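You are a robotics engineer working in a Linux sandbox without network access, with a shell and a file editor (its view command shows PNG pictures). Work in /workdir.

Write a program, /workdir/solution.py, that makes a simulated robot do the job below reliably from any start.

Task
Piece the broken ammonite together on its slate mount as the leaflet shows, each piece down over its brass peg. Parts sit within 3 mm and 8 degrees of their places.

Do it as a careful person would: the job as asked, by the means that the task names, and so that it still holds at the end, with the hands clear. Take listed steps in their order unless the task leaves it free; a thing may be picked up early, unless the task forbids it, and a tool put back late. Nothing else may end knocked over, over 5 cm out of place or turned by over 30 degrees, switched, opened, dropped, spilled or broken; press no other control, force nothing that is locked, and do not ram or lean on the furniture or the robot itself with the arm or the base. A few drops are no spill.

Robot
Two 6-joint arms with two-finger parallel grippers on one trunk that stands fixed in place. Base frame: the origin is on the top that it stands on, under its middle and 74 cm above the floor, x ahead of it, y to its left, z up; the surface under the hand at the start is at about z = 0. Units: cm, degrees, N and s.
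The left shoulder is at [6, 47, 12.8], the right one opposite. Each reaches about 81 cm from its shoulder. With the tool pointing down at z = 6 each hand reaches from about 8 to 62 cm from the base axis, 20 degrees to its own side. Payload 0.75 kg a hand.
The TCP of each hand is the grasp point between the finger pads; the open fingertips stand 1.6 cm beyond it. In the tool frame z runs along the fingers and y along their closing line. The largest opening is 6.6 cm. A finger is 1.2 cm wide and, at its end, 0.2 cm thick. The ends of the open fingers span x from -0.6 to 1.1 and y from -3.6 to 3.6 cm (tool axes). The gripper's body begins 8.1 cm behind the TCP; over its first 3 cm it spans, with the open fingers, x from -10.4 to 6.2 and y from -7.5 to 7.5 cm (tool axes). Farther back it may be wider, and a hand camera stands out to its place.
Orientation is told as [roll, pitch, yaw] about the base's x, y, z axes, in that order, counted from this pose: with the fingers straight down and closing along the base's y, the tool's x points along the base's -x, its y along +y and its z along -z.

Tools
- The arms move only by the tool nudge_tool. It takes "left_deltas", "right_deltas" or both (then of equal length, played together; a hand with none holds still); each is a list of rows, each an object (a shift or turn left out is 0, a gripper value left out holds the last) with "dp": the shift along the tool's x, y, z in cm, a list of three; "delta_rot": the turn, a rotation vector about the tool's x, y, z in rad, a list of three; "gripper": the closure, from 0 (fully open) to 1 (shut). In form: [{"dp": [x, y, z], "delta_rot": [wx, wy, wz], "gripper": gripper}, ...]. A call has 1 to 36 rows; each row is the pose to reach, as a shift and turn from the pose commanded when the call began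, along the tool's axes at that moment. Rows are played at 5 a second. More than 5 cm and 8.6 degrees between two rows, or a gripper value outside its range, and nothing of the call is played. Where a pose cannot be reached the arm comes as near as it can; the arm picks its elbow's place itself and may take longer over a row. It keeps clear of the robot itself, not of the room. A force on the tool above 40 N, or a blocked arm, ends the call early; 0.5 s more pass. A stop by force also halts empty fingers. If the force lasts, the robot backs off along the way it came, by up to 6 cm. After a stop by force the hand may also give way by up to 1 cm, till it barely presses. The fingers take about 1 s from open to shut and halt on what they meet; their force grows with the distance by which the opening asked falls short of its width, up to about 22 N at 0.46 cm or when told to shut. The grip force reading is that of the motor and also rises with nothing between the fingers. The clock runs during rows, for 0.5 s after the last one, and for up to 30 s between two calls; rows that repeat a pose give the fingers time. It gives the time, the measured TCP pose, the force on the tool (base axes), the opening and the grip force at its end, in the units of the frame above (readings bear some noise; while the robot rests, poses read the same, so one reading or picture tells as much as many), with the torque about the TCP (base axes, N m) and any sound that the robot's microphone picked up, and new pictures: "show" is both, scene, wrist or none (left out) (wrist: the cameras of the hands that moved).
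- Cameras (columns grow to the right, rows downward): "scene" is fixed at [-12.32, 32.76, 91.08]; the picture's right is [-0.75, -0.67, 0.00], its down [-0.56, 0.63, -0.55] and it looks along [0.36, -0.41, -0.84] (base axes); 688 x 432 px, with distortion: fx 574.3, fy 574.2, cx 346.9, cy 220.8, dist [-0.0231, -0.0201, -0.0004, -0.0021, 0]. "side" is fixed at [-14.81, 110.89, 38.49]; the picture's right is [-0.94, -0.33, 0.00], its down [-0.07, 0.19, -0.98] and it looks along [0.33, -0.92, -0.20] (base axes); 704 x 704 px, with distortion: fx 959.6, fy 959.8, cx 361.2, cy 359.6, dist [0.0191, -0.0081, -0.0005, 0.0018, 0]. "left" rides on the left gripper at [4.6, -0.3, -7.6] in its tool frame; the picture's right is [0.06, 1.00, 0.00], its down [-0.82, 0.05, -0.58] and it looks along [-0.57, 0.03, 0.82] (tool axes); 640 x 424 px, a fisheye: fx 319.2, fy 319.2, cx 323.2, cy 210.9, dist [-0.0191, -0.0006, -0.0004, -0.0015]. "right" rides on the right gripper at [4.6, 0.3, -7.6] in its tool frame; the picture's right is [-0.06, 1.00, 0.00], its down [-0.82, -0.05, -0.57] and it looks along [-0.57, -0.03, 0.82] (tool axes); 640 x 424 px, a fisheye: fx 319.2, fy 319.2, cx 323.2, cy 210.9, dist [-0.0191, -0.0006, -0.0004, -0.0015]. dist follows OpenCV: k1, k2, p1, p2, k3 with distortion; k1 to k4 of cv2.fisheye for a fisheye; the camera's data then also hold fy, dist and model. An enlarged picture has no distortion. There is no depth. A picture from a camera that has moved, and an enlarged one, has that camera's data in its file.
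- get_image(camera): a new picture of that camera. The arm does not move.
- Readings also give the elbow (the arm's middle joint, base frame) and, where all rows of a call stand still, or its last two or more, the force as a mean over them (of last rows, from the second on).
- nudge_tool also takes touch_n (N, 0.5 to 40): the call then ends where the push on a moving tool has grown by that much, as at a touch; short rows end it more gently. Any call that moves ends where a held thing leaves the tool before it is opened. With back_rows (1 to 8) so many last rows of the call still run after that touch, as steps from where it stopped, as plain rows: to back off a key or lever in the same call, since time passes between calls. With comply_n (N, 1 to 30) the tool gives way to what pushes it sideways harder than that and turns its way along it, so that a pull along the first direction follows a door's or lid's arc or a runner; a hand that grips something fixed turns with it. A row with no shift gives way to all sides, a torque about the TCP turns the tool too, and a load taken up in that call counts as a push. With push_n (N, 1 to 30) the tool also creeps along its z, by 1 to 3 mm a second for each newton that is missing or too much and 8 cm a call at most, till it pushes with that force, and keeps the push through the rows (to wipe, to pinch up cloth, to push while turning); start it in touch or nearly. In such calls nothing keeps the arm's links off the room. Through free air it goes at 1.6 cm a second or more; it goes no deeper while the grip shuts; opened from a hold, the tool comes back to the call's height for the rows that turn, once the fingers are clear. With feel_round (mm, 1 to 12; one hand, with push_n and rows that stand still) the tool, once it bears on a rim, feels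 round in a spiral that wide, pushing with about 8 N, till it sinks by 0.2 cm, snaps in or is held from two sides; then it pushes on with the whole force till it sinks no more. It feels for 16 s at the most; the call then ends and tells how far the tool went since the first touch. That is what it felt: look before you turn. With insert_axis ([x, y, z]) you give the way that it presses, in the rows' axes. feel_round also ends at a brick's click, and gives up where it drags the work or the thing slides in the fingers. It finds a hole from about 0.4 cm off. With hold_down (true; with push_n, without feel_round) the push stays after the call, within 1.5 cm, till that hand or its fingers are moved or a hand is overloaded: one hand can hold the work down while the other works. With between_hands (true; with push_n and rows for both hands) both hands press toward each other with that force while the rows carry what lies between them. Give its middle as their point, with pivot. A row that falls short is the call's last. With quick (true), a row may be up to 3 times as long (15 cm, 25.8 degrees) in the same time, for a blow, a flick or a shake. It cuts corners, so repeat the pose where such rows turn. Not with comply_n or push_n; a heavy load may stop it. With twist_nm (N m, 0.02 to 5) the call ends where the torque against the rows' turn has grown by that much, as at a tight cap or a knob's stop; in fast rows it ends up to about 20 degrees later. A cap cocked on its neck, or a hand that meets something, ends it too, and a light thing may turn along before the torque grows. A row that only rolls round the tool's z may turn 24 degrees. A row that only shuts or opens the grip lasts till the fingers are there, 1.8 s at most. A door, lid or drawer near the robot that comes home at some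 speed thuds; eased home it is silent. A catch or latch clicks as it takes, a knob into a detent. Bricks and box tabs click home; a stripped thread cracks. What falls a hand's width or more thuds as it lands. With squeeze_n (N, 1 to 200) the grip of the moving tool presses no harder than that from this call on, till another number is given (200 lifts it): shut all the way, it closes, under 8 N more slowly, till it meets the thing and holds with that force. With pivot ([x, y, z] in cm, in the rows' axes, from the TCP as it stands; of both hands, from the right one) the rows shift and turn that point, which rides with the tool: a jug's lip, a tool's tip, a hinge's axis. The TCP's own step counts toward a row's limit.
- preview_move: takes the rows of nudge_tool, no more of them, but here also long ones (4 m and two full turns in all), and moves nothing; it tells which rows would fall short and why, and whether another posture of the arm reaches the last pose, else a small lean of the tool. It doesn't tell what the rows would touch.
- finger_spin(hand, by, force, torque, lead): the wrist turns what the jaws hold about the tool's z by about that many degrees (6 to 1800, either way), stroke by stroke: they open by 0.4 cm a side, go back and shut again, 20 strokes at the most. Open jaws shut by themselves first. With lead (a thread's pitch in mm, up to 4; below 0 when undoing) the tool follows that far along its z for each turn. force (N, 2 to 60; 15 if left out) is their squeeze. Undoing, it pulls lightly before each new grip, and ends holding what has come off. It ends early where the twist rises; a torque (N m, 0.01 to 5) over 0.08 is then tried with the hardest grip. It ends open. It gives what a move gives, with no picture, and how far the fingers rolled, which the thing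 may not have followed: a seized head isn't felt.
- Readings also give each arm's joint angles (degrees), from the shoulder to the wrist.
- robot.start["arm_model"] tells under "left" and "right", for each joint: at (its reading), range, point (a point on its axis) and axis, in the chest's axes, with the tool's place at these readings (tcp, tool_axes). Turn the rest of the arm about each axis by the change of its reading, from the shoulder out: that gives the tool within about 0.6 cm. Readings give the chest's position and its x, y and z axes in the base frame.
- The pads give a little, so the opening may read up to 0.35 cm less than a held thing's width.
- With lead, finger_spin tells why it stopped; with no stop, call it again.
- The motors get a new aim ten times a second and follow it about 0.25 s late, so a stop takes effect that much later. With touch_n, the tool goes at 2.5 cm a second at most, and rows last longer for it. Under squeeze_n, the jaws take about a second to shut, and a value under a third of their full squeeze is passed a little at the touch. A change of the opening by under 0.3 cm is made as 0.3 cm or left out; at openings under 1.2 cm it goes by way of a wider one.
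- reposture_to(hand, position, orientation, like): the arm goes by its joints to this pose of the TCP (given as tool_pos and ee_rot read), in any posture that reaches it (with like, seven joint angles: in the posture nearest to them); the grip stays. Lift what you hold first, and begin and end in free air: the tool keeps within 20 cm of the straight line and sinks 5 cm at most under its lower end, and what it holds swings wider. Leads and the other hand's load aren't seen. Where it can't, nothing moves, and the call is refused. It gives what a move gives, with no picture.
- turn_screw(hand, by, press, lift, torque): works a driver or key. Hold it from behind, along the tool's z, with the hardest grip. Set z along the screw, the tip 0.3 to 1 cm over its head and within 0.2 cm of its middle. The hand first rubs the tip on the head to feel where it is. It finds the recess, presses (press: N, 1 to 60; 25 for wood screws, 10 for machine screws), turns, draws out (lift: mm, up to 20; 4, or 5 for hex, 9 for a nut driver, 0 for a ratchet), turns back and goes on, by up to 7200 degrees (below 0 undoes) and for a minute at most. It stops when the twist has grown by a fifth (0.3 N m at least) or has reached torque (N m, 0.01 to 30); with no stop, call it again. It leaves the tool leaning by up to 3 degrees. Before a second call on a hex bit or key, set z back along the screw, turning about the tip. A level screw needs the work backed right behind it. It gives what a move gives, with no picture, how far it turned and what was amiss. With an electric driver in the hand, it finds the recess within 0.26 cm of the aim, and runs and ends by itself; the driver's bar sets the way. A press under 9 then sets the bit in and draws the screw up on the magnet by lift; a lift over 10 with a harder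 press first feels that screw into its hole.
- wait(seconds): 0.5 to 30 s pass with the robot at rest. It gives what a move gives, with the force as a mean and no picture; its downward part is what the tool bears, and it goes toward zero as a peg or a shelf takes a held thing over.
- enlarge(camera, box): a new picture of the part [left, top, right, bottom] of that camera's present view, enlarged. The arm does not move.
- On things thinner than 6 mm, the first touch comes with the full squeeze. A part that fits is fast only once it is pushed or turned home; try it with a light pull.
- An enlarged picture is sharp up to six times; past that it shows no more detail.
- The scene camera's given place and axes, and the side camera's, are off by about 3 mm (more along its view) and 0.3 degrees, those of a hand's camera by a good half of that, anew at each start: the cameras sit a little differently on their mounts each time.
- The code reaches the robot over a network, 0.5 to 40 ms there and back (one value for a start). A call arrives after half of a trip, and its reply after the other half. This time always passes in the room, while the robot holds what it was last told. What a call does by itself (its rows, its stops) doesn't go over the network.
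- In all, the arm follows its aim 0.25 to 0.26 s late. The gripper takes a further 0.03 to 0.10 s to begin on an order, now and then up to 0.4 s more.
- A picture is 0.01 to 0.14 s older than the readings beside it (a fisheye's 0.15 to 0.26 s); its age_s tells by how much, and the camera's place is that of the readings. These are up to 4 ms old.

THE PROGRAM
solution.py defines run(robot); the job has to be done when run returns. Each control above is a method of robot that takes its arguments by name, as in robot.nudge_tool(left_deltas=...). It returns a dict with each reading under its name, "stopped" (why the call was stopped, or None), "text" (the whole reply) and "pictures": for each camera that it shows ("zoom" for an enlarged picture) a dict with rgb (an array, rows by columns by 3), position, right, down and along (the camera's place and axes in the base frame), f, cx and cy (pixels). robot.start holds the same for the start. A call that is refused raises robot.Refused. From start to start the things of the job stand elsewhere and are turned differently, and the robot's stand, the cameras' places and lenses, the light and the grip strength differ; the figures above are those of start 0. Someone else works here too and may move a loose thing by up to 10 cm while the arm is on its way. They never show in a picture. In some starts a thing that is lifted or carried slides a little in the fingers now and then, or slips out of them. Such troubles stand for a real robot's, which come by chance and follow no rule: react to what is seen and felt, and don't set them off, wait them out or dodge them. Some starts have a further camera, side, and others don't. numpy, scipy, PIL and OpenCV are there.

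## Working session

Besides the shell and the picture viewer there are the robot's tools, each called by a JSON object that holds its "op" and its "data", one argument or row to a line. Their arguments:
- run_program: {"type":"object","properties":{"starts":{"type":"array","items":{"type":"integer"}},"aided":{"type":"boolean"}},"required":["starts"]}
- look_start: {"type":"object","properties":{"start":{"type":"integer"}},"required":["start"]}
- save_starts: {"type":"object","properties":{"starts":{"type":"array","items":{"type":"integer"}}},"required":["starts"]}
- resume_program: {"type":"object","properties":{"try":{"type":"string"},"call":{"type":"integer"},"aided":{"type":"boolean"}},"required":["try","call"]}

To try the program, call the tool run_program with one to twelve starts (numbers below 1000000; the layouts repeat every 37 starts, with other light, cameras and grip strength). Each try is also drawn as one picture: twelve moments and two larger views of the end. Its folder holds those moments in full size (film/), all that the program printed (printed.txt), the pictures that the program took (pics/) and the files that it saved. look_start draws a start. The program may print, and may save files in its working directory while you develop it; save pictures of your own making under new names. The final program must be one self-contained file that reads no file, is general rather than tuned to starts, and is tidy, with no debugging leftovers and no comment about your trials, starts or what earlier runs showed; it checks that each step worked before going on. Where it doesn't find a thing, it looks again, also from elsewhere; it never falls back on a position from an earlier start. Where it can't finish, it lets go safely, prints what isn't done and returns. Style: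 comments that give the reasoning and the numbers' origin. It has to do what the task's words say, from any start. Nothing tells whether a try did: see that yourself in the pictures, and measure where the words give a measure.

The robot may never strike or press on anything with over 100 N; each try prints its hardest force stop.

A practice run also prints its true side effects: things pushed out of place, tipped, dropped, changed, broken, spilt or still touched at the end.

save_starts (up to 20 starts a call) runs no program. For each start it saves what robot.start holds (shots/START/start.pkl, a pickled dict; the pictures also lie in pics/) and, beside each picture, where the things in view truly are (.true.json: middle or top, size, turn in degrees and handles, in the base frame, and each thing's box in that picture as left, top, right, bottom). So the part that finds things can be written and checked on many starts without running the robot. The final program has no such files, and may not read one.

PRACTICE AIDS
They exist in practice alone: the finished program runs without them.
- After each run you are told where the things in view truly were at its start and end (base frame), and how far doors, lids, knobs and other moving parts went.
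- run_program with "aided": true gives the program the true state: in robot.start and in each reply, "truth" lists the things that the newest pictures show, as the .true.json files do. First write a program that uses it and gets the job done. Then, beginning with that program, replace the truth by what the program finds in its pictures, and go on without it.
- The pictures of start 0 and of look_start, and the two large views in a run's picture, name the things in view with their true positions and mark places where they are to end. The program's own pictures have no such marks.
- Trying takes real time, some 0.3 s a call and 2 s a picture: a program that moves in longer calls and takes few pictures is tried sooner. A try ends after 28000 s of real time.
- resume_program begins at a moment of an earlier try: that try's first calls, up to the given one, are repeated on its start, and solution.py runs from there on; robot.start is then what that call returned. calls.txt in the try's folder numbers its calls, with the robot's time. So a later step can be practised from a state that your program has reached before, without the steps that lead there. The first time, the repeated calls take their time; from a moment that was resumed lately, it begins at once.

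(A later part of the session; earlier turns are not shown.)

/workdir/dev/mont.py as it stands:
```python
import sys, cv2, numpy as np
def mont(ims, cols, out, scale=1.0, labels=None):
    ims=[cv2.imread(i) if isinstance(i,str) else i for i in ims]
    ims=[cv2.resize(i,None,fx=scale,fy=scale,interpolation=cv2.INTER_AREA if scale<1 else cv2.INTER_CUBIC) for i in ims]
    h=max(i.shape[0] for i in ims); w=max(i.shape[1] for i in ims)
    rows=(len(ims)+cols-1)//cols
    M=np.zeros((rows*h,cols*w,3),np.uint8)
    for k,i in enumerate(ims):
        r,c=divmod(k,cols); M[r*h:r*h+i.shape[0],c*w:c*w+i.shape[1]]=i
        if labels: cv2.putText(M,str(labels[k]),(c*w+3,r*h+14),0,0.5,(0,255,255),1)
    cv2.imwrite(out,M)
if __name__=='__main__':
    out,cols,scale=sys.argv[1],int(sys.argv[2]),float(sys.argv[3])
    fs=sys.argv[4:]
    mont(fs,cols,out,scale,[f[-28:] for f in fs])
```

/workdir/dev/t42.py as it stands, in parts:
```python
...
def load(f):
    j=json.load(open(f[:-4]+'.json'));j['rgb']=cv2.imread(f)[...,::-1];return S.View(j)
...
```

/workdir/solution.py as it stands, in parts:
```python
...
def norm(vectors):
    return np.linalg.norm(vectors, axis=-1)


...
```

{"op": "run_program", "data": {
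  "starts": [3000,3001,3002,3003,3004,3005,3006,3007,3008,3009,3010,3011]
}}

```text
start 3000: the program ran to its end; ended at 816 s after 388 calls; force stops 0; side effects: none; picture: runs/039_start3000/film.png
truly, at the start (base frame, cm): slate mount middle [34.4, -5.0, 1.8], turned -90.0 degrees; ammonite piece middle [45.2, -38.8, 2.8], turned 169.0 degrees; ammonite piece middle [36.1, 27.8, 2.7], turned 133.0 degrees; ammonite piece middle [26.1, 17.4, 2.5], turned -110.0 degrees; ammonite piece middle [21.1, -24.8, 2.4], turned 130.0 degrees; ammonite piece middle [36.4, -23.0, 2.2], turned 16.0 degrees; ammonite piece middle [44.1, 14.4, 2.1], turned 138.0 degrees; ammonite piece middle [25.8, -38.9, 2.0], turned -27.0 degrees; ammonite piece middle [26.7, 27.7, 1.9], turned 160.0 degrees; ammonite piece middle [33.6, 15.5, 1.8], turned 60.0 degrees; fossil board middle [33.5, 21.5, 0.4], turned -90.0 degrees; ammonite leaflet middle [62.1, 1.0, 13.3], turned -88.0 degrees; fossil board middle [33.3, -32.3, 0.4], turned -87.0 degrees
truly, at the end (base frame, cm): slate mount middle [34.4, -5.0, 1.8], turned -90.0 degrees; ammonite piece middle [28.6, -9.4, 3.6], turned 128.0 degrees; ammonite piece middle [27.6, -1.6, 3.5], turned 76.0 degrees; ammonite piece middle [32.5, 3.4, 3.3], turned 24.0 degrees; ammonite piece middle [38.8, 2.7, 3.2], turned -28.0 degrees; ammonite piece middle [41.9, -2.2, 3.0], turned -80.0 degrees; ammonite piece middle [40.0, -7.0, 2.9], turned -132.0 degrees; ammonite piece middle [35.5, -8.4, 2.8], turned 176.0 degrees; ammonite piece middle [32.2, -6.0, 2.7], turned 124.0 degrees; ammonite piece middle [32.0, -2.3, 2.6], turned 73.0 degrees; duster middle [29.7, -59.6, 2.3], its own corners [[35.3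, -58.7, 0.1], [30.1, -68.4, 0.8], [25.6, -68.2, 0.1], [31.3, -48.8, 0.9]], 19% lying open; fossil board middle [33.3, -32.3, 0.4], turned -87.0 degrees; fossil board middle [33.5, 21.5, 0.4], turned -90.0 degrees
piece 4: it sits too deep or too far askew in the fingers
All nine pieces sit on their pegs.

start 3001: the program ran to its end; ended at 662 s after 307 calls; force stops 0; side effects: none; picture: runs/039_start3001/film.png
truly, at the start (base frame, cm): slate mount middle [33.5, 4.8, 1.8], turned -87.0 degrees; ammonite piece middle [44.1, -28.8, 2.8], turned -119.0 degrees; ammonite piece middle [36.5, 37.3, 2.7], turned 20.0 degrees; ammonite piece middle [26.0, 27.7, 2.5], turned -110.0 degrees; ammonite piece middle [13.2, -16.5, 1.6], turned 114.0 degrees; ammonite piece middle [34.2, -28.9, 2.2], turned 70.0 degrees; ammonite piece middle [41.9, 24.9, 2.1], turned 27.0 degrees; ammonite piece middle [26.3, -29.0, 2.0], turned -33.0 degrees; ammonite piece middle [25.3, 37.1, 1.9], turned 44.0 degrees; ammonite piece middle [34.3, 26.9, 1.8], turned -75.0 degrees; duster middle [29.7, -49.6, 2.3], its own corners [[35.3, -48.7, 0.1], [30.0, -58.4, 0.8], [25.6, -58.2, 0.1], [31.3, -38.8, 0.9]], 19% lying open; fossil board middle [34.3, -23.3, 0.4], turned -93.0 degrees; fossil board middle [33.3, 31.8, 0.4], turned -90.0 degrees; ammonite leaflet middle [60.4, 8.3, 13.3], turned -87.0 degrees
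truly, at the end (base frame, cm): slate mount middle [33.5, 4.8, 1.8], turned -87.0 degrees; ammonite piece middle [28.0, 0.0, 3.6], turned 131.0 degrees; ammonite piece middle [26.5, 7.9, 3.5], turned 78.0 degrees; ammonite piece middle [31.2, 13.1, 3.3], turned 27.0 degrees; ammonite piece middle [37.5, 12.7, 3.2], turned -25.0 degrees; ammonite piece middle [40.8, 7.9, 3.0], turned -77.0 degrees; ammonite piece middle [39.1, 3.1, 2.9], turned -128.0 degrees; ammonite piece middle [34.8, 1.5, 2.8], turned 178.0 degrees; ammonite piece middle [31.4, 3.7, 2.7], turned 127.0 degrees; ammonite piece middle [30.9, 7.4, 2.6], turned 78.0 degrees; duster middle [29.7, -49.6, 2.3], its own corners [[35.3, -48.7, 0.1], [30.0, -58.4, 0.8], [25.6, -58.2, 0.1], [31.3, -38.8, 0.9]], 19% lying open; fossil board middle [33.3, 31.8, 0.4], turned -90.0 degrees; fossil board middle [34.3, -23.3, 0.4], turned -93.0 degrees
All nine pieces sit on their pegs.

start 3002: the program ran to its end; ended at 786 s after 345 calls; force stops 0; side effects: none; picture: runs/039_start3002/film.png
truly, at the start (base frame, cm): slate mount middle [32.5, -1.0, 1.8], turned -90.0 degrees; ammonite piece middle [43.0, -32.9, 2.8], turned 33.0 degrees; ammonite piece middle [45.1, 33.9, 2.7], turned -84.0 degrees; ammonite piece middle [34.6, 29.5, 2.5], turned 68.0 degrees; ammonite piece middle [13.4, -18.9, 1.6], turned 100.0 degrees; ammonite piece middle [29.5, -24.0, 2.2], turned 65.0 degrees; ammonite piece middle [44.7, 17.9, 2.1], turned 98.0 degrees; ammonite piece middle [25.8, -34.7, 2.0], turned -30.0 degrees; ammonite piece middle [26.5, 22.9, 1.9], turned -44.0 degrees; ammonite piece middle [37.1, 16.5, 1.8], turned -122.0 degrees; fossil board middle [33.5, 26.5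, 0.4], turned -90.0 degrees; ammonite leaflet middle [59.5, -1.2, 13.3], turned -87.0 degrees; fossil board middle [33.5, -28.5, 0.4], turned -90.0 degrees
truly, at the end (base frame, cm): slate mount middle [32.5, -1.0, 1.8], turned -90.0 degrees; ammonite piece middle [26.7, -5.5, 3.6], turned 128.0 degrees; ammonite piece middle [25.7, 2.3, 3.5], turned 75.0 degrees; ammonite piece middle [30.6, 7.4, 3.3], turned 23.0 degrees; ammonite piece middle [36.9, 6.7, 3.2], turned -28.0 degrees; ammonite piece middle [39.9, 1.9, 3.0], turned -81.0 degrees; ammonite piece middle [38.1, -3.0, 2.9], turned -132.0 degrees; ammonite piece middle [33.7, -4.4, 2.8], turned 177.0 degrees; ammonite piece middle [30.3, -2.0, 2.7], turned 124.0 degrees; ammonite piece middle [30.1, 1.7, 2.6], turned 72.0 degrees; duster middle [29.7, -54.6, 2.3], its own corners [[35.3, -53.7, 0.1], [30.1, -63.4, 0.8], [25.6, -63.2, 0.1], [31.3, -43.8, 0.9]], 19% lying open; fossil board middle [33.5, -28.5, 0.4], turned -90.0 degrees; fossil board middle [33.5, 26.5, 0.4], turned -90.0 degrees
All nine pieces sit on their pegs.

start 3003: the program ran to its end; ended at 686 s after 335 calls; force stops 0; side effects: none; picture: runs/039_start3003/film.png
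truly, at the start (base frame, cm): slate mount middle [29.8, -1.5, 1.8], turned -88.0 degrees; ammonite piece middle [40.8, -35.9, 2.8], turned -38.0 degrees; ammonite piece middle [40.4, 31.8, 2.7], turned 61.0 degrees; ammonite piece middle [26.5, 20.1, 2.5], turned 132.0 degrees; ammonite piece middle [17.8, -21.2, 2.0], turned -133.0 degrees; ammonite piece middle [27.0, -26.8, 2.2], turned 44.0 degrees; ammonite piece middle [42.2, 21.2, 2.1], turned 82.0 degrees; ammonite piece middle [25.7, -34.7, 2.0], turned -30.0 degrees; ammonite piece middle [31.0, 28.8, 1.9], turned 79.0 degrees; ammonite piece middle [35.0, 17.7, 1.8], turned 28.0 degrees; fossil board middle [33.3, 26.2, 0.4], turned -88.0 degrees; ammonite leaflet middle [60.1, -0.3, 13.3], turned -93.0 degrees; fossil board middle [33.5, -28.5, 0.4], turned -90.0 degrees
truly, at the end (base frame, cm): slate mount middle [29.8, -1.5, 1.8], turned -88.0 degrees; ammonite piece middle [24.2, -6.2, 3.6], turned 130.0 degrees; ammonite piece middle [22.9, 1.6, 3.5], turned 78.0 degrees; ammonite piece middle [27.5, 6.8, 3.3], turned 25.0 degrees; ammonite piece middle [33.9, 6.3, 3.2], turned -25.0 degrees; ammonite piece middle [37.2, 1.6, 3.0], turned -78.0 degrees; ammonite piece middle [35.5, -3.3, 2.9], turned -130.0 degrees; ammonite piece middle [31.2, -4.8, 2.8], turned 179.0 degrees; ammonite piece middle [27.6, -2.7, 2.7], turned 126.0 degrees; ammonite piece middle [27.2, 1.2, 2.6], turned 75.0 degrees; duster middle [29.7, -54.6, 2.3], its own corners [[35.3, -53.7, 0.1], [30.0, -63.4, 0.8], [25.6, -63.2, 0.1], [31.3, -43.8, 0.9]], 19% lying open; fossil board middle [33.5, -28.5, 0.4], turned -90.0 degrees; fossil board middle [33.3, 26.2, 0.4], turned -88.0 degrees
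All nine pieces sit on their pegs.

start 3004: the program ran to its end; ended at 739 s after 355 calls; force stops 0; side effects: none; picture: runs/039_start3004/film.png
truly, at the start (base frame, cm): slate mount middle [32.5, -6.0, 1.8], turned -90.0 degrees; ammonite piece middle [47.4, -39.8, 2.7], turned 57.0 degrees; ammonite piece middle [42.4, 25.3, 2.7], turned -114.0 degrees; ammonite piece middle [26.7, 15.5, 2.5], turned 111.0 degrees; ammonite piece middle [25.2, -25.7, 2.4], turned 172.0 degrees; ammonite piece middle [43.1, -24.9, 2.2], turned 20.0 degrees; ammonite piece middle [40.5, 14.2, 2.1], turned 75.0 degrees; ammonite piece middle [25.7, -39.7, 2.0], turned -30.0 degrees; ammonite piece middle [28.8, 27.1, 1.9], turned 14.0 degrees; ammonite piece middle [34.5, 18.1, 1.8], turned -71.0 degrees; fossil board middle [33.2, 22.9, 0.4], turned -86.0 degrees; ammonite leaflet middle [60.3, -2.7, 13.3], turned -84.0 degrees; fossil board middle [33.5, -33.5, 0.4], turned -90.0 degrees
truly, at the end (base frame, cm): slate mount middle [32.5, -6.0, 1.8], turned -90.0 degrees; ammonite piece middle [26.7, -10.5, 3.6], turned 128.0 degrees; ammonite piece middle [25.6, -2.6, 3.5], turned 76.0 degrees; ammonite piece middle [30.6, 2.4, 3.3], turned 24.0 degrees; ammonite piece middle [36.9, 1.8, 3.2], turned -28.0 degrees; ammonite piece middle [39.9, -3.2, 3.0], turned -80.0 degrees; ammonite piece middle [38.1, -8.0, 2.9], turned -132.0 degrees; ammonite piece middle [33.7, -9.4, 2.8], turned 178.0 degrees; ammonite piece middle [30.3, -7.0, 2.7], turned 125.0 degrees; ammonite piece middle [30.0, -3.2, 2.6], turned 71.0 degrees; duster middle [29.7, -59.6, 2.3], its own corners [[35.3, -58.7, 0.1], [30.0, -68.4, 0.8], [25.6, -68.2, 0.1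], [31.3, -48.8, 0.9]], 19% lying open; fossil board middle [33.5, -33.5, 0.4], turned -90.0 degrees; fossil board middle [33.2, 22.9, 0.4], turned -86.0 degrees
All nine pieces sit on their pegs.

start 3005: the program ran to its end; ended at 818 s after 376 calls; force stops 0; side effects: none; picture: runs/039_start3005/film.png
truly, at the start (base frame, cm): slate mount middle [24.9, 4.2, 1.8], turned -171.0 degrees; ammonite piece middle [38.6, -28.5, 2.8], turned -15.0 degrees; ammonite piece middle [39.3, 36.0, 2.7], turned 10.0 degrees; ammonite piece middle [26.1, 27.4, 2.5], turned -110.0 degrees; ammonite piece middle [26.5, -16.2, 2.4], turned 21.0 degrees; ammonite piece middle [43.9, -14.3, 2.2], turned 158.0 degrees; ammonite piece middle [40.7, 24.7, 2.1], turned -111.0 degrees; ammonite piece middle [25.8, -29.7, 2.0], turned -30.0 degrees; ammonite piece middle [26.7, 37.7, 1.9], turned 160.0 degrees; ammonite piece middle [34.5, 26.6, 1.8], turned -75.0 degrees; fossil board middle [33.5, 31.5, 0.4], turned -90.0 degrees; fossil board middle [33.5, -23.5, 0.4], turned -90.0 degrees; ammonite leaflet middle [61.8, 5.8, 13.3], turned -92.0 degrees
truly, at the end (base frame, cm): slate mount middle [24.9, 4.2, 1.8], turned -171.0 degrees; ammonite piece middle [19.6, 9.3, 3.6], turned 48.0 degrees; ammonite piece middle [27.1, 11.6, 3.5], turned -4.0 degrees; ammonite piece middle [32.9, 7.4, 3.3], turned -56.0 degrees; ammonite piece middle [33.2, 1.1, 3.2], turned -108.0 degrees; ammonite piece middle [28.9, -2.7, 3.0], turned -161.0 degrees; ammonite piece middle [23.8, -1.7, 2.9], turned 148.0 degrees; ammonite piece middle [21.8, 2.5, 2.8], turned 96.0 degrees; ammonite piece middle [23.6, 6.3, 2.7], turned 44.0 degrees; ammonite piece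 middle [27.2, 7.0, 2.6], turned -9.0 degrees; duster middle [29.7, -49.6, 2.3], its own corners [[35.3, -48.7, 0.1], [30.1, -58.4, 0.8], [25.6, -58.2, 0.1], [31.3, -38.8, 0.9]], 19% lying open; fossil board middle [33.5, 31.5, 0.4], turned -90.0 degrees; fossil board middle [33.5, -23.5, 0.4], turned -90.0 degrees
piece 2: the left arm stopped: stopped in row 4 (left hand): the held thing left the tool; the commanded pose is now the measured one
piece 3: the right arm stopped: stopped in row 7 (right hand): the held thing left the tool; the commanded pose is now the measured one
All nine pieces sit on their pegs.

start 3006: the program ran to its end; ended at 687 s after 335 calls; force stops 0; side effects: none; picture: runs/039_start3006/film.png
truly, at the start (base frame, cm): slate mount middle [30.4, -6.9, 1.8], turned -90.0 degrees; ammonite piece middle [37.7, -41.2, 2.8], turned 18.0 degrees; ammonite piece middle [43.5, 27.2, 2.7], turned -31.0 degrees; ammonite piece middle [26.5, 16.9, 2.5], turned -106.0 degrees; ammonite piece middle [26.4, -30.7, 2.4], turned 108.0 degrees; ammonite piece middle [40.9, -28.3, 2.2], turned -144.0 degrees; ammonite piece middle [43.1, 15.8, 2.1], turned 120.0 degrees; ammonite piece middle [25.7, -39.7, 2.0], turned -30.0 degrees; ammonite piece middle [25.9, 25.7, 1.9], turned 167.0 degrees; ammonite piece middle [34.7, 12.6, 1.8], turned -94.0 degrees; fossil board middle [33.5, 21.6, 0.4], turned -86.0 degrees; ammonite leaflet middle [59.3, -9.6, 13.3], turned -92.0 degrees; fossil board middle [33.5, -33.5, 0.4], turned -90.0 degrees
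truly, at the end (base frame, cm): slate mount middle [30.4, -6.9, 1.8], turned -90.0 degrees; ammonite piece middle [24.7, -11.4, 3.6], turned 129.0 degrees; ammonite piece middle [23.6, -3.6, 3.5], turned 76.0 degrees; ammonite piece middle [28.4, 1.5, 3.3], turned 25.0 degrees; ammonite piece middle [34.8, 0.7, 3.2], turned -27.0 degrees; ammonite piece middle [37.8, -4.1, 3.0], turned -78.0 degrees; ammonite piece middle [36.1, -8.9, 2.9], turned -132.0 degrees; ammonite piece middle [31.6, -10.2, 2.8], turned 177.0 degrees; ammonite piece middle [28.2, -8.0, 2.7], turned 124.0 degrees; ammonite piece middle [27.9, -4.2, 2.6], turned 74.0 degrees; duster middle [29.7, -59.6, 2.3], its own corners [[35.3, -58.7, 0.1], [30.0, -68.4, 0.8], [25.6, -68.2, 0.1], [31.3, -48.8, 0.9]], 19% lying open; fossil board middle [33.5, -33.5, 0.4], turned -90.0 degrees; fossil board middle [33.5, 21.6, 0.4], turned -86.0 degrees
All nine pieces sit on their pegs.

start 3007: the program ran to its end; ended at 973 s after 458 calls; force stops 1, the hardest at 40 N; side effects: none; picture: runs/039_start3007/film.png
truly, at the start (base frame, cm): slate mount middle [28.6, -8.4, 1.8], turned 2.0 degrees; ammonite piece middle [39.3, -40.9, 2.8], turned 6.0 degrees; ammonite piece middle [39.3, 26.0, 2.7], turned 10.0 degrees; ammonite piece middle [27.3, 18.7, 2.5], turned 72.0 degrees; ammonite piece middle [21.6, -28.1, 2.4], turned -31.0 degrees; ammonite piece middle [32.1, -29.7, 2.2], turned 160.0 degrees; ammonite piece middle [40.8, 13.3, 2.1], turned 10.0 degrees; ammonite piece middle [25.8, -39.7, 2.0], turned -30.0 degrees; ammonite piece middle [28.5, 28.7, 1.9], turned -87.0 degrees; ammonite piece middle [44.2, 7.1, 1.0], turned 8.0 degrees; fossil board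 middle [33.5, 21.5, 0.4], turned -90.0 degrees; ammonite leaflet middle [62.2, -4.9, 13.3], turned -88.0 degrees; fossil board middle [33.5, -33.5, 0.4], turned -90.0 degrees
truly, at the end (base frame, cm): slate mount middle [28.6, -8.4, 1.8], turned 2.0 degrees; ammonite piece middle [33.2, -14.0, 3.6], turned -141.0 degrees; ammonite piece middle [25.5, -15.3, 3.5], turned 168.0 degrees; ammonite piece middle [20.3, -10.6, 3.3], turned 115.0 degrees; ammonite piece middle [20.8, -4.1, 3.2], turned 64.0 degrees; ammonite piece middle [25.6, -1.1, 3.0], turned 12.0 degrees; ammonite piece middle [30.4, -2.6, 2.9], turned -40.0 degrees; ammonite piece middle [32.0, -7.1, 2.8], turned -92.0 degrees; ammonite piece middle [29.6, -10.6, 2.7], turned -143.0 degrees; ammonite piece middle [25.9, -10.9, 2.6], turned 163.0 degrees; duster middle [29.7, -59.6, 2.3], its own corners [[35.3, -58.7, 0.1], [30.1, -68.4, 0.8], [25.6, -68.2, 0.1], [31.3, -48.8, 0.9]], 19% lying open; fossil board middle [33.5, -33.5, 0.4], turned -90.0 degrees; fossil board middle [33.5, 21.5, 0.4], turned -90.0 degrees
piece 1: the right arm stopped: stopped in row 3 (right hand): the force on the tool passed its limit at 40 N (the readings are from after the stop); the commanded pose is now the measured one
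piece 3: the right arm stopped: stopped in row 7 (right hand): the held thing left the tool; the commanded pose is now the measured one
All nine pieces sit on their pegs.

start 3008: the program ran to its end; ended at 799 s after 368 calls; force stops 0; side effects: none; picture: runs/039_start3008/film.png
truly, at the start (base frame, cm): slate mount middle [32.5, -1.0, 1.8], turned -90.0 degrees; ammonite piece middle [42.7, -34.4, 2.8], turned -47.0 degrees; ammonite piece middle [40.9, 31.4, 2.7], turned -17.0 degrees; ammonite piece middle [26.5, 22.6, 2.5], turned -111.0 degrees; ammonite piece middle [14.3, -17.0, 1.6], turned -6.0 degrees; ammonite piece middle [27.8, -19.7, 2.2], turned -151.0 degrees; ammonite piece middle [44.7, 21.2, 2.1], turned 27.0 degrees; ammonite piece middle [25.8, -34.7, 2.0], turned -30.0 degrees; ammonite piece middle [32.8, 33.6, 1.9], turned -93.0 degrees; ammonite piece middle [33.7, 16.3, 1.8], turned 167.0 degrees; fossil board middle [33.9, 26.7, 0.4], turned -91.0 degrees; ammonite leaflet middle [60.9, 3.0, 13.3], turned -86.0 degrees; fossil board middle [33.5, -28.5, 0.4], turned -90.0 degrees
truly, at the end (base frame, cm): slate mount middle [32.5, -1.0, 1.8], turned -90.0 degrees; ammonite piece middle [26.8, -5.4, 3.6], turned 128.0 degrees; ammonite piece middle [25.7, 2.4, 3.5], turned 76.0 degrees; ammonite piece middle [30.6, 7.5, 3.3], turned 24.0 degrees; ammonite piece middle [36.9, 6.8, 3.2], turned -29.0 degrees; ammonite piece middle [40.0, 1.8, 3.0], turned -80.0 degrees; ammonite piece middle [38.1, -3.0, 2.9], turned -132.0 degrees; ammonite piece middle [33.8, -4.3, 2.8], turned 176.0 degrees; ammonite piece middle [30.3, -2.0, 2.7], turned 124.0 degrees; ammonite piece middle [30.1, 1.8,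 2.6], turned 72.0 degrees; duster middle [29.7, -54.6, 2.3], its own corners [[35.3, -53.7, 0.1], [30.1, -63.4, 0.8], [25.6, -63.2, 0.1], [31.3, -43.8, 0.9]], 19% lying open; fossil board middle [33.5, -28.5, 0.4], turned -90.0 degrees; fossil board middle [33.9, 26.7, 0.4], turned -91.0 degrees
All nine pieces sit on their pegs.

start 3009: the program ran to its end; ended at 677 s after 333 calls; force stops 0; side effects: none; picture: runs/039_start3009/film.png
truly, at the start (base frame, cm): slate mount middle [34.2, -11.4, 1.8], turned -89.0 degrees; ammonite piece middle [42.2, -41.6, 2.8], turned 20.0 degrees; ammonite piece middle [45.3, 23.5, 2.7], turned 123.0 degrees; ammonite piece middle [31.7, 7.4, 2.5], turned 8.0 degrees; ammonite piece middle [20.8, -32.0, 2.4], turned -51.0 degrees; ammonite piece middle [39.6, -31.3, 2.2], turned 29.0 degrees; ammonite piece middle [41.8, 9.1, 2.1], turned 133.0 degrees; ammonite piece middle [25.8, -44.7, 2.0], turned -30.0 degrees; ammonite piece middle [29.0, 20.2, 1.9], turned 176.0 degrees; ammonite piece middle [36.1, 16.4, 1.8], turned 155.0 degrees; fossil board middle [33.5, 16.5, 0.4], turned -90.0 degrees; ammonite leaflet middle [60.1, -7.8, 13.3], turned -95.0 degrees; fossil board middle [33.5, -38.5, 0.4], turned -90.0 degrees
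truly, at the end (base frame, cm): slate mount middle [34.2, -11.4, 1.8], turned -89.0 degrees; ammonite piece middle [28.5, -15.9, 3.6], turned 131.0 degrees; ammonite piece middle [27.3, -8.1, 3.5], turned 77.0 degrees; ammonite piece middle [32.1, -3.0, 3.3], turned 26.0 degrees; ammonite piece middle [38.4, -3.5, 3.2], turned -26.0 degrees; ammonite piece middle [41.5, -8.3, 3.0], turned -79.0 degrees; ammonite piece middle [39.8, -13.2, 2.9], turned -130.0 degrees; ammonite piece middle [35.4, -14.7, 2.8], turned 177.0 degrees; ammonite piece middle [32.0, -12.4, 2.7], turned 125.0 degrees; ammonite piece middle [31.7, -8.7, 2.6], turned 77.0 degrees; fossil board middle [33.5, -38.5, 0.4], turned -90.0 degrees; duster middle [29.7, -64.6, 2.3], its own corners [[35.3, -63.7, 0.1], [30.1, -73.4, 0.8], [25.6, -73.2, 0.1], [31.3, -53.8, 0.9]], 19% lying open; fossil board middle [33.5, 16.5, 0.4], turned -90.0 degrees
All nine pieces sit on their pegs.

start 3010: the program ran to its end; ended at 735 s after 357 calls; force stops 0; side effects: none; picture: runs/039_start3010/film.png
truly, at the start (base frame, cm): slate mount middle [31.9, -5.6, 1.8], turned 4.0 degrees; ammonite piece middle [48.1, -39.3, 2.5], turned 85.0 degrees; ammonite piece middle [39.7, 26.4, 2.7], turned 8.0 degrees; ammonite piece middle [26.1, 18.3, 2.5], turned -112.0 degrees; ammonite piece middle [26.4, -25.6, 2.4], turned 160.0 degrees; ammonite piece middle [34.5, -35.1, 2.2], turned 80.0 degrees; ammonite piece middle [44.9, 16.0, 2.1], turned 96.0 degrees; ammonite piece middle [25.8, -39.7, 2.0], turned -30.0 degrees; ammonite piece middle [27.1, 28.6, 1.9], turned 158.0 degrees; ammonite piece middle [34.4, 17.2, 1.8], turned -77.0 degrees; fossil board middle [33.6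, 22.2, 0.4], turned -92.0 degrees; ammonite leaflet middle [59.9, 0.4, 13.3], turned -95.0 degrees; fossil board middle [33.5, -33.5, 0.4], turned -90.0 degrees
truly, at the end (base frame, cm): slate mount middle [31.9, -5.5, 1.8], turned 4.0 degrees; ammonite piece middle [36.7, -11.0, 3.6], turned -139.0 degrees; ammonite piece middle [29.0, -12.6, 3.5], turned 169.0 degrees; ammonite piece middle [23.6, -8.0, 3.3], turned 118.0 degrees; ammonite piece middle [24.0, -1.6, 3.2], turned 65.0 degrees; ammonite piece middle [28.6, 1.7, 3.0], turned 14.0 degrees; ammonite piece middle [33.5, 0.2, 2.9], turned -38.0 degrees; ammonite piece middle [35.2, -4.1, 2.8], turned -90.0 degrees; ammonite piece middle [33.1, -7.7, 2.7], turned -140.0 degrees; ammonite piece middle [29.4, -8.2, 2.6], turned 166.0 degrees; duster middle [29.7, -59.6, 2.3], its own corners [[35.3, -58.7, 0.1], [30.1, -68.4, 0.8], [25.6, -68.2, 0.1], [31.3, -48.8, 0.9]], 19% lying open; fossil board middle [33.5, -33.5, 0.4], turned -90.0 degrees; fossil board middle [33.6, 22.2, 0.4], turned -92.0 degrees
All nine pieces sit on their pegs.

start 3011: the program ran to its end; ended at 652 s after 321 calls; force stops 0; side effects: none; picture: runs/039_start3011/film.png
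truly, at the start (base frame, cm): slate mount middle [28.0, -6.2, 1.8], turned -90.0 degrees; ammonite piece middle [46.2, -39.1, 2.8], turned 6.0 degrees; ammonite piece middle [44.7, 26.8, 2.7], turned 11.0 degrees; ammonite piece middle [26.6, 16.6, 2.5], turned -69.0 degrees; ammonite piece middle [22.7, -27.5, 2.4], turned 17.0 degrees; ammonite piece middle [43.4, -27.1, 2.2], turned -31.0 degrees; ammonite piece middle [39.9, 14.7, 2.1], turned 98.0 degrees; ammonite piece middle [25.8, -40.9, 2.0], turned -26.0 degrees; ammonite piece middle [28.3, 26.0, 1.9], turned 108.0 degrees; ammonite piece middle [34.4, 16.6, 1.8], turned -88.0 degrees; fossil board middle [33.8, 23.4, 0.4], turned -91.0 degrees; fossil board middle [33.0, -34.1, 0.4], turned -86.0 degrees; ammonite leaflet middle [61.5, 1.8, 13.3], turned -89.0 degrees
truly, at the end (base frame, cm): slate mount middle [28.0, -6.2, 1.8], turned -90.0 degrees; ammonite piece middle [22.2, -10.7, 3.6], turned 128.0 degrees; ammonite piece middle [21.2, -2.8, 3.5], turned 77.0 degrees; ammonite piece middle [26.0, 2.2, 3.3], turned 24.0 degrees; ammonite piece middle [32.4, 1.5, 3.2], turned -28.0 degrees; ammonite piece middle [35.3, -3.4, 3.0], turned -80.0 degrees; ammonite piece middle [33.5, -8.2, 2.9], turned -132.0 degrees; ammonite piece middle [29.2, -9.6, 2.8], turned 176.0 degrees; ammonite piece middle [25.8, -7.3, 2.7], turned 124.0 degrees; ammonite piece middle [25.5, -3.6, 2.6], turned 72.0 degrees; duster middle [29.7, -59.6, 2.3], its own corners [[35.3, -58.7, 0.1], [30.1, -68.4, 0.8], [25.6, -68.2, 0.1], [31.3, -48.8, 0.9]], 19% lying open; fossil board middle [33.0, -34.1, 0.4], turned -85.0 degrees; fossil board middle [33.8, 23.4, 0.4], turned -91.0 degrees
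All nine pieces sit on their pegs.
```

```bash
cd /workdir; cat > /tmp/chk2.py <<'E'
import numpy as np
REF=np.array([(-5.8,-4.45,3.6,128),(-6.85,3.35,3.5,76),(-1.9,8.4,3.3,24),(4.4,7.7,3.2,-28),(7.4,2.85,3.0,-80),(5.6,-1.95,2.9,-132),(1.2,-3.4,2.8,176),(-2.2,-1.0,2.7,124),(-2.5,2.8,2.6,72)])
D={3000:"34.4 -5.0 -90 28.6 -9.4 128 27.6 -1.6 76 32.5 3.4 24 38.8 2.7 -28 41.9 -2.2 -80 40.0 -7.0 -132 35.5 -8.4 176 32.2 -6.0 124 32.0 -2.3 73",
3001:"33.5 4.8 -87 28.0 0.0 131 26.5 7.9 78 31.2 13.1 27 37.5 12.7 -25 40.8 7.9 -77 39.1 3.1 -128 34.8 1.5 178 31.4 3.7 127 30.9 7.4 78",
3002:"32.5 -1.0 -90 26.7 -5.5 128 25.7 2.3 75 30.6 7.4 23 36.9 6.7 -28 39.9 1.9 -81 38.1 -3.0 -132 33.7 -4.4 177 30.3 -2.0 124 30.1 1.7 72",
3003:"29.8 -1.5 -88 24.2 -6.2 130 22.9 1.6 78 27.5 6.8 25 33.9 6.3 -25 37.2 1.6 -78 35.5 -3.3 -130 31.2 -4.8 179 27.6 -2.7 126 27.2 1.2 75",
3004:"32.5 -6.0 -90 26.7 -10.5 128 25.6 -2.6 76 30.6 2.4 24 36.9 1.8 -28 39.9 -3.2 -80 38.1 -8.0 -132 33.7 -9.4 178 30.3 -7.0 125 30.0 -3.2 71",
3005:"24.9 4.2 -171 19.6 9.3 48 27.1 11.6 -4 32.9 7.4 -56 33.2 1.1 -108 28.9 -2.7 -161 23.8 -1.7 148 21.8 2.5 96 23.6 6.3 44 27.2 7.0 -9",
3006:"30.4 -6.9 -90 24.7 -11.4 129 23.6 -3.6 76 28.4 1.5 25 34.8 0.7 -27 37.8 -4.1 -78 36.1 -8.9 -132 31.6 -10.2 177 28.2 -8.0 124 27.9 -4.2 74",
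3007:"28.6 -8.4 2 33.2 -14.0 -141 25.5 -15.3 168 20.3 -10.6 115 20.8 -4.1 64 25.6 -1.1 12 30.4 -2.6 -40 32.0 -7.1 -92 29.6 -10.6 -143 25.9 -10.9 163",
3008:"32.5 -1.0 -90 26.8 -5.4 128 25.7 2.4 76 30.6 7.5 24 36.9 6.8 -29 40.0 1.8 -80 38.1 -3.0 -132 33.8 -4.3 176 30.3 -2.0 124 30.1 1.8 72",
3009:"34.2 -11.4 -89 28.5 -15.9 131 27.3 -8.1 77 32.1 -3.0 26 38.4 -3.5 -26 41.5 -8.3 -79 39.8 -13.2 -130 35.4 -14.7 177 32.0 -12.4 125 31.7 -8.7 77",
3010:"31.9 -5.5 4 36.7 -11.0 -139 29.0 -12.6 169 23.6 -8.0 118 24.0 -1.6 65 28.6 1.7 14 33.5 0.2 -38 35.2 -4.1 -90 33.1 -7.7 -140 29.4 -8.2 166",
3011:"28.0 -6.2 -90 22.2 -10.7 128 21.2 -2.8 77 26.0 2.2 24 32.4 1.5 -28 35.3 -3.4 -80 33.5 -8.2 -132 29.2 -9.6 176 25.8 -7.3 124 25.5 -3.6 72"}
for s,t in D.items():
    a=np.array(t.split(),float).reshape(-1,3); m,p=a[0],a[1:]; r=np.radians(m[2]+90); R=np.array([[np.cos(r),-np.sin(r)],[np.sin(r),np.cos(r)]])
    e=np.linalg.norm(p[:,:2]-m[:2]-REF[:,:2]@R.T,axis=1); d=(p[:,2]-REF[:,3]-m[2]-90+180)%360-180
    print(s,'max %.2f cm %.0f deg'%(e.max(),abs(d).max()))
E
python /tmp/chk2.py; grep -n -i -B4 -A2 "force" runs/039_start3007/calls.txt | cut -c1-260 | head -30; cmp solution.py dev/solution_v9.py && echo same
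```

```text
3000 max 0.14 cm 1 deg
3001 max 0.15 cm 3 deg
3002 max 0.14 cm 1 deg
3003 max 0.13 cm 1 deg
3004 max 0.10 cm 2 deg
3005 max 0.13 cm 1 deg
3006 max 0.11 cm 2 deg
3007 max 0.18 cm 1 deg
3008 max 0.14 cm 1 deg
3009 max 0.14 cm 4 deg
3010 max 0.12 cm 2 deg
3011 max 0.20 cm 1 deg
same
```

View /workdir/runs/039_start3007/film.png

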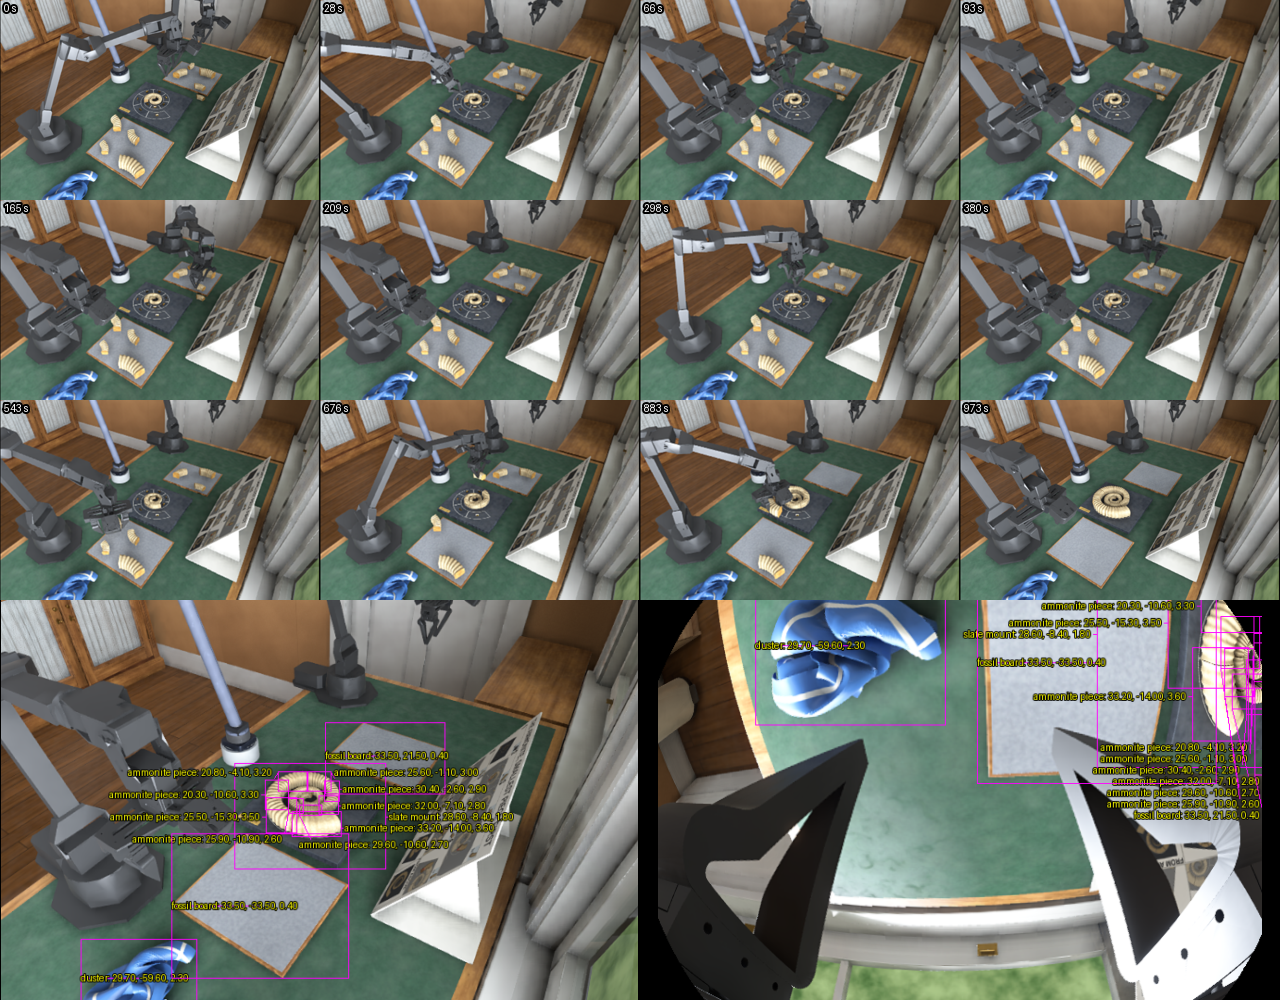

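```bash
cd /workdir && head -3 runs/039_start3007/calls.txt | cut -c1-200; awk '$1+0>=100 && $1+0<=160' runs/039_start3007/calls.txt | cut -c1-150; ls runs/039_start3007/pics | grep png | sed -n 36,62p | tr '\n' ' '
```

```text
1 2.0 s reposture_to
2 3.5 s reposture_to
3 9.4 s nudge_tool
100 251.8 s nudge_tool
101 259.5 s nudge_tool
102 260.4 s nudge_tool
103 263.8 s nudge_tool
104 265.3 s nudge_tool
105 266.8 s nudge_tool
106 268.5 s nudge_tool
107 270.2 s nudge_tool
108 272.0 s nudge_tool
109 273.5 s nudge_tool
110 274.8 s nudge_tool
111 278.6 s nudge_tool
112 280.1 s nudge_tool
113 282.0 s nudge_tool
114 283.1 s nudge_tool
115 285.2 s nudge_tool
116 286.0 s reposture_to
117 293.4 s nudge_tool
118 293.4 s get_image
119 298.0 s nudge_tool
120 298.1 s get_image
121 304.4 s nudge_tool
122 304.4 s get_image
123 310.8 s nudge_tool
124 310.8 s get_image
125 317.0 s nudge_tool
126 317.0 s get_image
127 321.0 s nudge_tool
128 321.0 s get_image
129 322.9 s nudge_tool
130 323.0 s get_image
131 324.6 s nudge_tool
132 326.8 s nudge_tool
133 329.3 s nudge_tool
134 330.8 s nudge_tool
135 330.8 s get_image
136 332.8 s nudge_tool
137 332.8 s get_image
138 340.6 s nudge_tool
139 342.1 s nudge_tool
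140 342.1 s get_image
141 344.1 s nudge_tool
142 346.1 s nudge_tool
143 346.1 s get_image
144 348.1 s nudge_tool
145 350.6 s nudge_tool
146 350.6 s get_image
147 352.1 s nudge_tool
148 353.5 s nudge_tool
149 357.0 s nudge_tool
150 358.5 s nudge_tool
151 360.4 s nudge_tool
152 360.4 s get_image
153 366.8 s nudge_tool
154 374.4 s nudge_tool
155 374.4 s get_image
156 376.4 s nudge_tool
157 376.4 s get_image
158 378.1 s nudge_tool
159 379.8 s nudge_tool
160 382.3 s nudge_tool
118_right.png 121_right.png 124_right.png 147_right.png 150_right.png 152_right.png 154_right.png 157_right.png 159_right.png 161_right.png 166_right.png 168_right.png 172_right.png 175_right.png 178_right.png 185_right.png 188_left.png 190_left.png 196_left.png 200_left.png 216_right.png 218_right.png 223_right.png 225_right.png 229_right.png 232_right.png 237_right.png 
```

```bash
cd /workdir && awk '$1+0>=52 && $1+0<=100' runs/039_start3007/calls.txt | awk '{printf "%s:%s:%s  ",$1,$2,substr($4,1,3)}'; echo; sed -n "/    def move(self/,/    def trim/p" solution.py; ls runs/039_start3007/pics | grep png | sed -n 24,40p | tr '\n' ' '
```

```text
52:153.8:nud  53:153.8:get  54:165.3:nud  55:165.3:get  56:167.4:nud  57:167.4:get  58:169.2:nud  59:171.1:nud  60:173.4:nud  61:174.9:nud  62:174.9:get  63:176.9:nud  64:180.7:nud  65:180.7:get  66:183.4:nud  67:185.2:nud  68:186.7:nud  69:188.6:nud  70:190.5:nud  71:192.0:nud  72:193.8:nud  73:197.5:nud  74:199.0:nud  75:201.4:nud  76:209.4:nud  77:210.1:nud  78:217.9:nud  79:218.6:nud  80:218.6:get  81:220.6:nud  82:220.6:get  83:222.3:nud  84:224.0:nud  85:226.7:nud  86:228.2:nud  87:228.2:get  88:230.2:nud  89:230.3:get  90:238.1:nud  91:239.2:nud  92:239.2:get  93:241.2:nud  94:243.3:nud  95:243.3:get  96:245.5:nud  97:248.2:nud  98:248.2:get  99:249.2:nud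  100:251.8:nud  
    def move(self, *goals, stride=3.5, free=True):
        """Go straight from goal to goal.  In `free` air, the lag seen at the end is learned."""
        commands, joints = [self.command], self.joints
        run_up = np.zeros(6)
        for start, end in zip((self.pose,) + goals, goals):
            for pose in line(start, end, stride, 8 * DEG):
                step = self.joints_toward(pose, joints) - joints
                reversing = (abs(step) > 0.03 * DEG) & ((step > 0) != self.rising)
                if reversing.any():     # take up their friction first, so that all start together
                    self.rising = self.rising ^ reversing
                    commands += line(commands[-1], self.aim(joints), 4.5)
                parts = math.ceil(abs(step).max() / (10 * DEG) + 1e-9)  # a stretched elbow whips
                for _ in range(parts):
                    joints = joints + step / parts
                    commands += line(commands[-1], self.aim(joints), 4.8)
                run_up = run_up * ~reversing + abs(step)
        # The soft arm swings on after a sudden stop, so the last step is eased out.
        last = to_twist(inv(commands[-2]) @ commands.pop())
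        self.play(commands[1:] + [commands[-1] @ from_twist(part * last)
                                  for part in (0.55, 0.85, 1, 1, 1)])
        if free:
            miss = norm((self.forward(self.joints) - self.forward(joints))[:3, 3])
            if miss > 3:    # friction accounts for half of that at the most
                self.interrupted = True
                raise Setback(f"the {self.side} arm is held up by something")
        if free and self.push < TOUCH:
            way = self.rising, range(6)
            seen = (self.inverse(self.command) - self.joints) / self.lag_scale(joints)
            seen = np.clip(seen, JOINT_LAG[way] - 2 * DEG, JOINT_LAG[way] + 2 * DEG)
            self.lag[way] += 0.3 * (seen - self.lag[way]) * (run_up > DEG)
            self.extra_lag = seen - self.lag[way]

    def lower(self, goal, force):
        """Go down to the goal bit by bit, but only until the tool bears with this force."""
        for pose in line(self.pose, goal, 0.6):
            if self.push < force:
                self.move(pose, stride=CREEP, free=False)

    def trim(self, point, error):
063_right.png 067_left.png 070_left.png 072_left.png 075_left.png 077_left.png 083_left.png 086_left.png 104_right.png 107_right.png 112_right.png 114_right.png 118_right.png 121_right.png 124_right.png 147_right.png 150_right.png 
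```

```bash
cd /workdir && P=runs/039_start3007/pics; python dev/mont.py /tmp/w.png 2 1 $P/121_right.png $P/124_right.png $P/175_right.png $P/178_right.png; for f in 121 124 175 178; do python - <<E
import json;j=json.load(open('$P/${f}_right.json'));print($f,{k:j[k] for k in('position','right','along')})
E
done; ls runs/039_start3007
```

```text
121 {'position': [22.47, -10.24, 12.1], 'right': [0.4794, 0.8768, -0.0395], 'along': [0.4965, -0.308, -0.8116]}
124 {'position': [22.45, -9.44, 10.83], 'right': [0.4789, 0.8766, -0.0474], 'along': [0.492, -0.3127, -0.8125]}
175 {'position': [22.45, -10.16, 12.27], 'right': [0.4886, 0.8717, -0.037], 'along': [0.4883, -0.3083, -0.8164]}
178 {'position': [22.45, -9.38, 10.93], 'right': [0.4898, 0.8711, -0.0368], 'along': [0.4937, -0.3119, -0.8118]}
calls.txt
film
film.png
pics
printed.txt
solution.py
```

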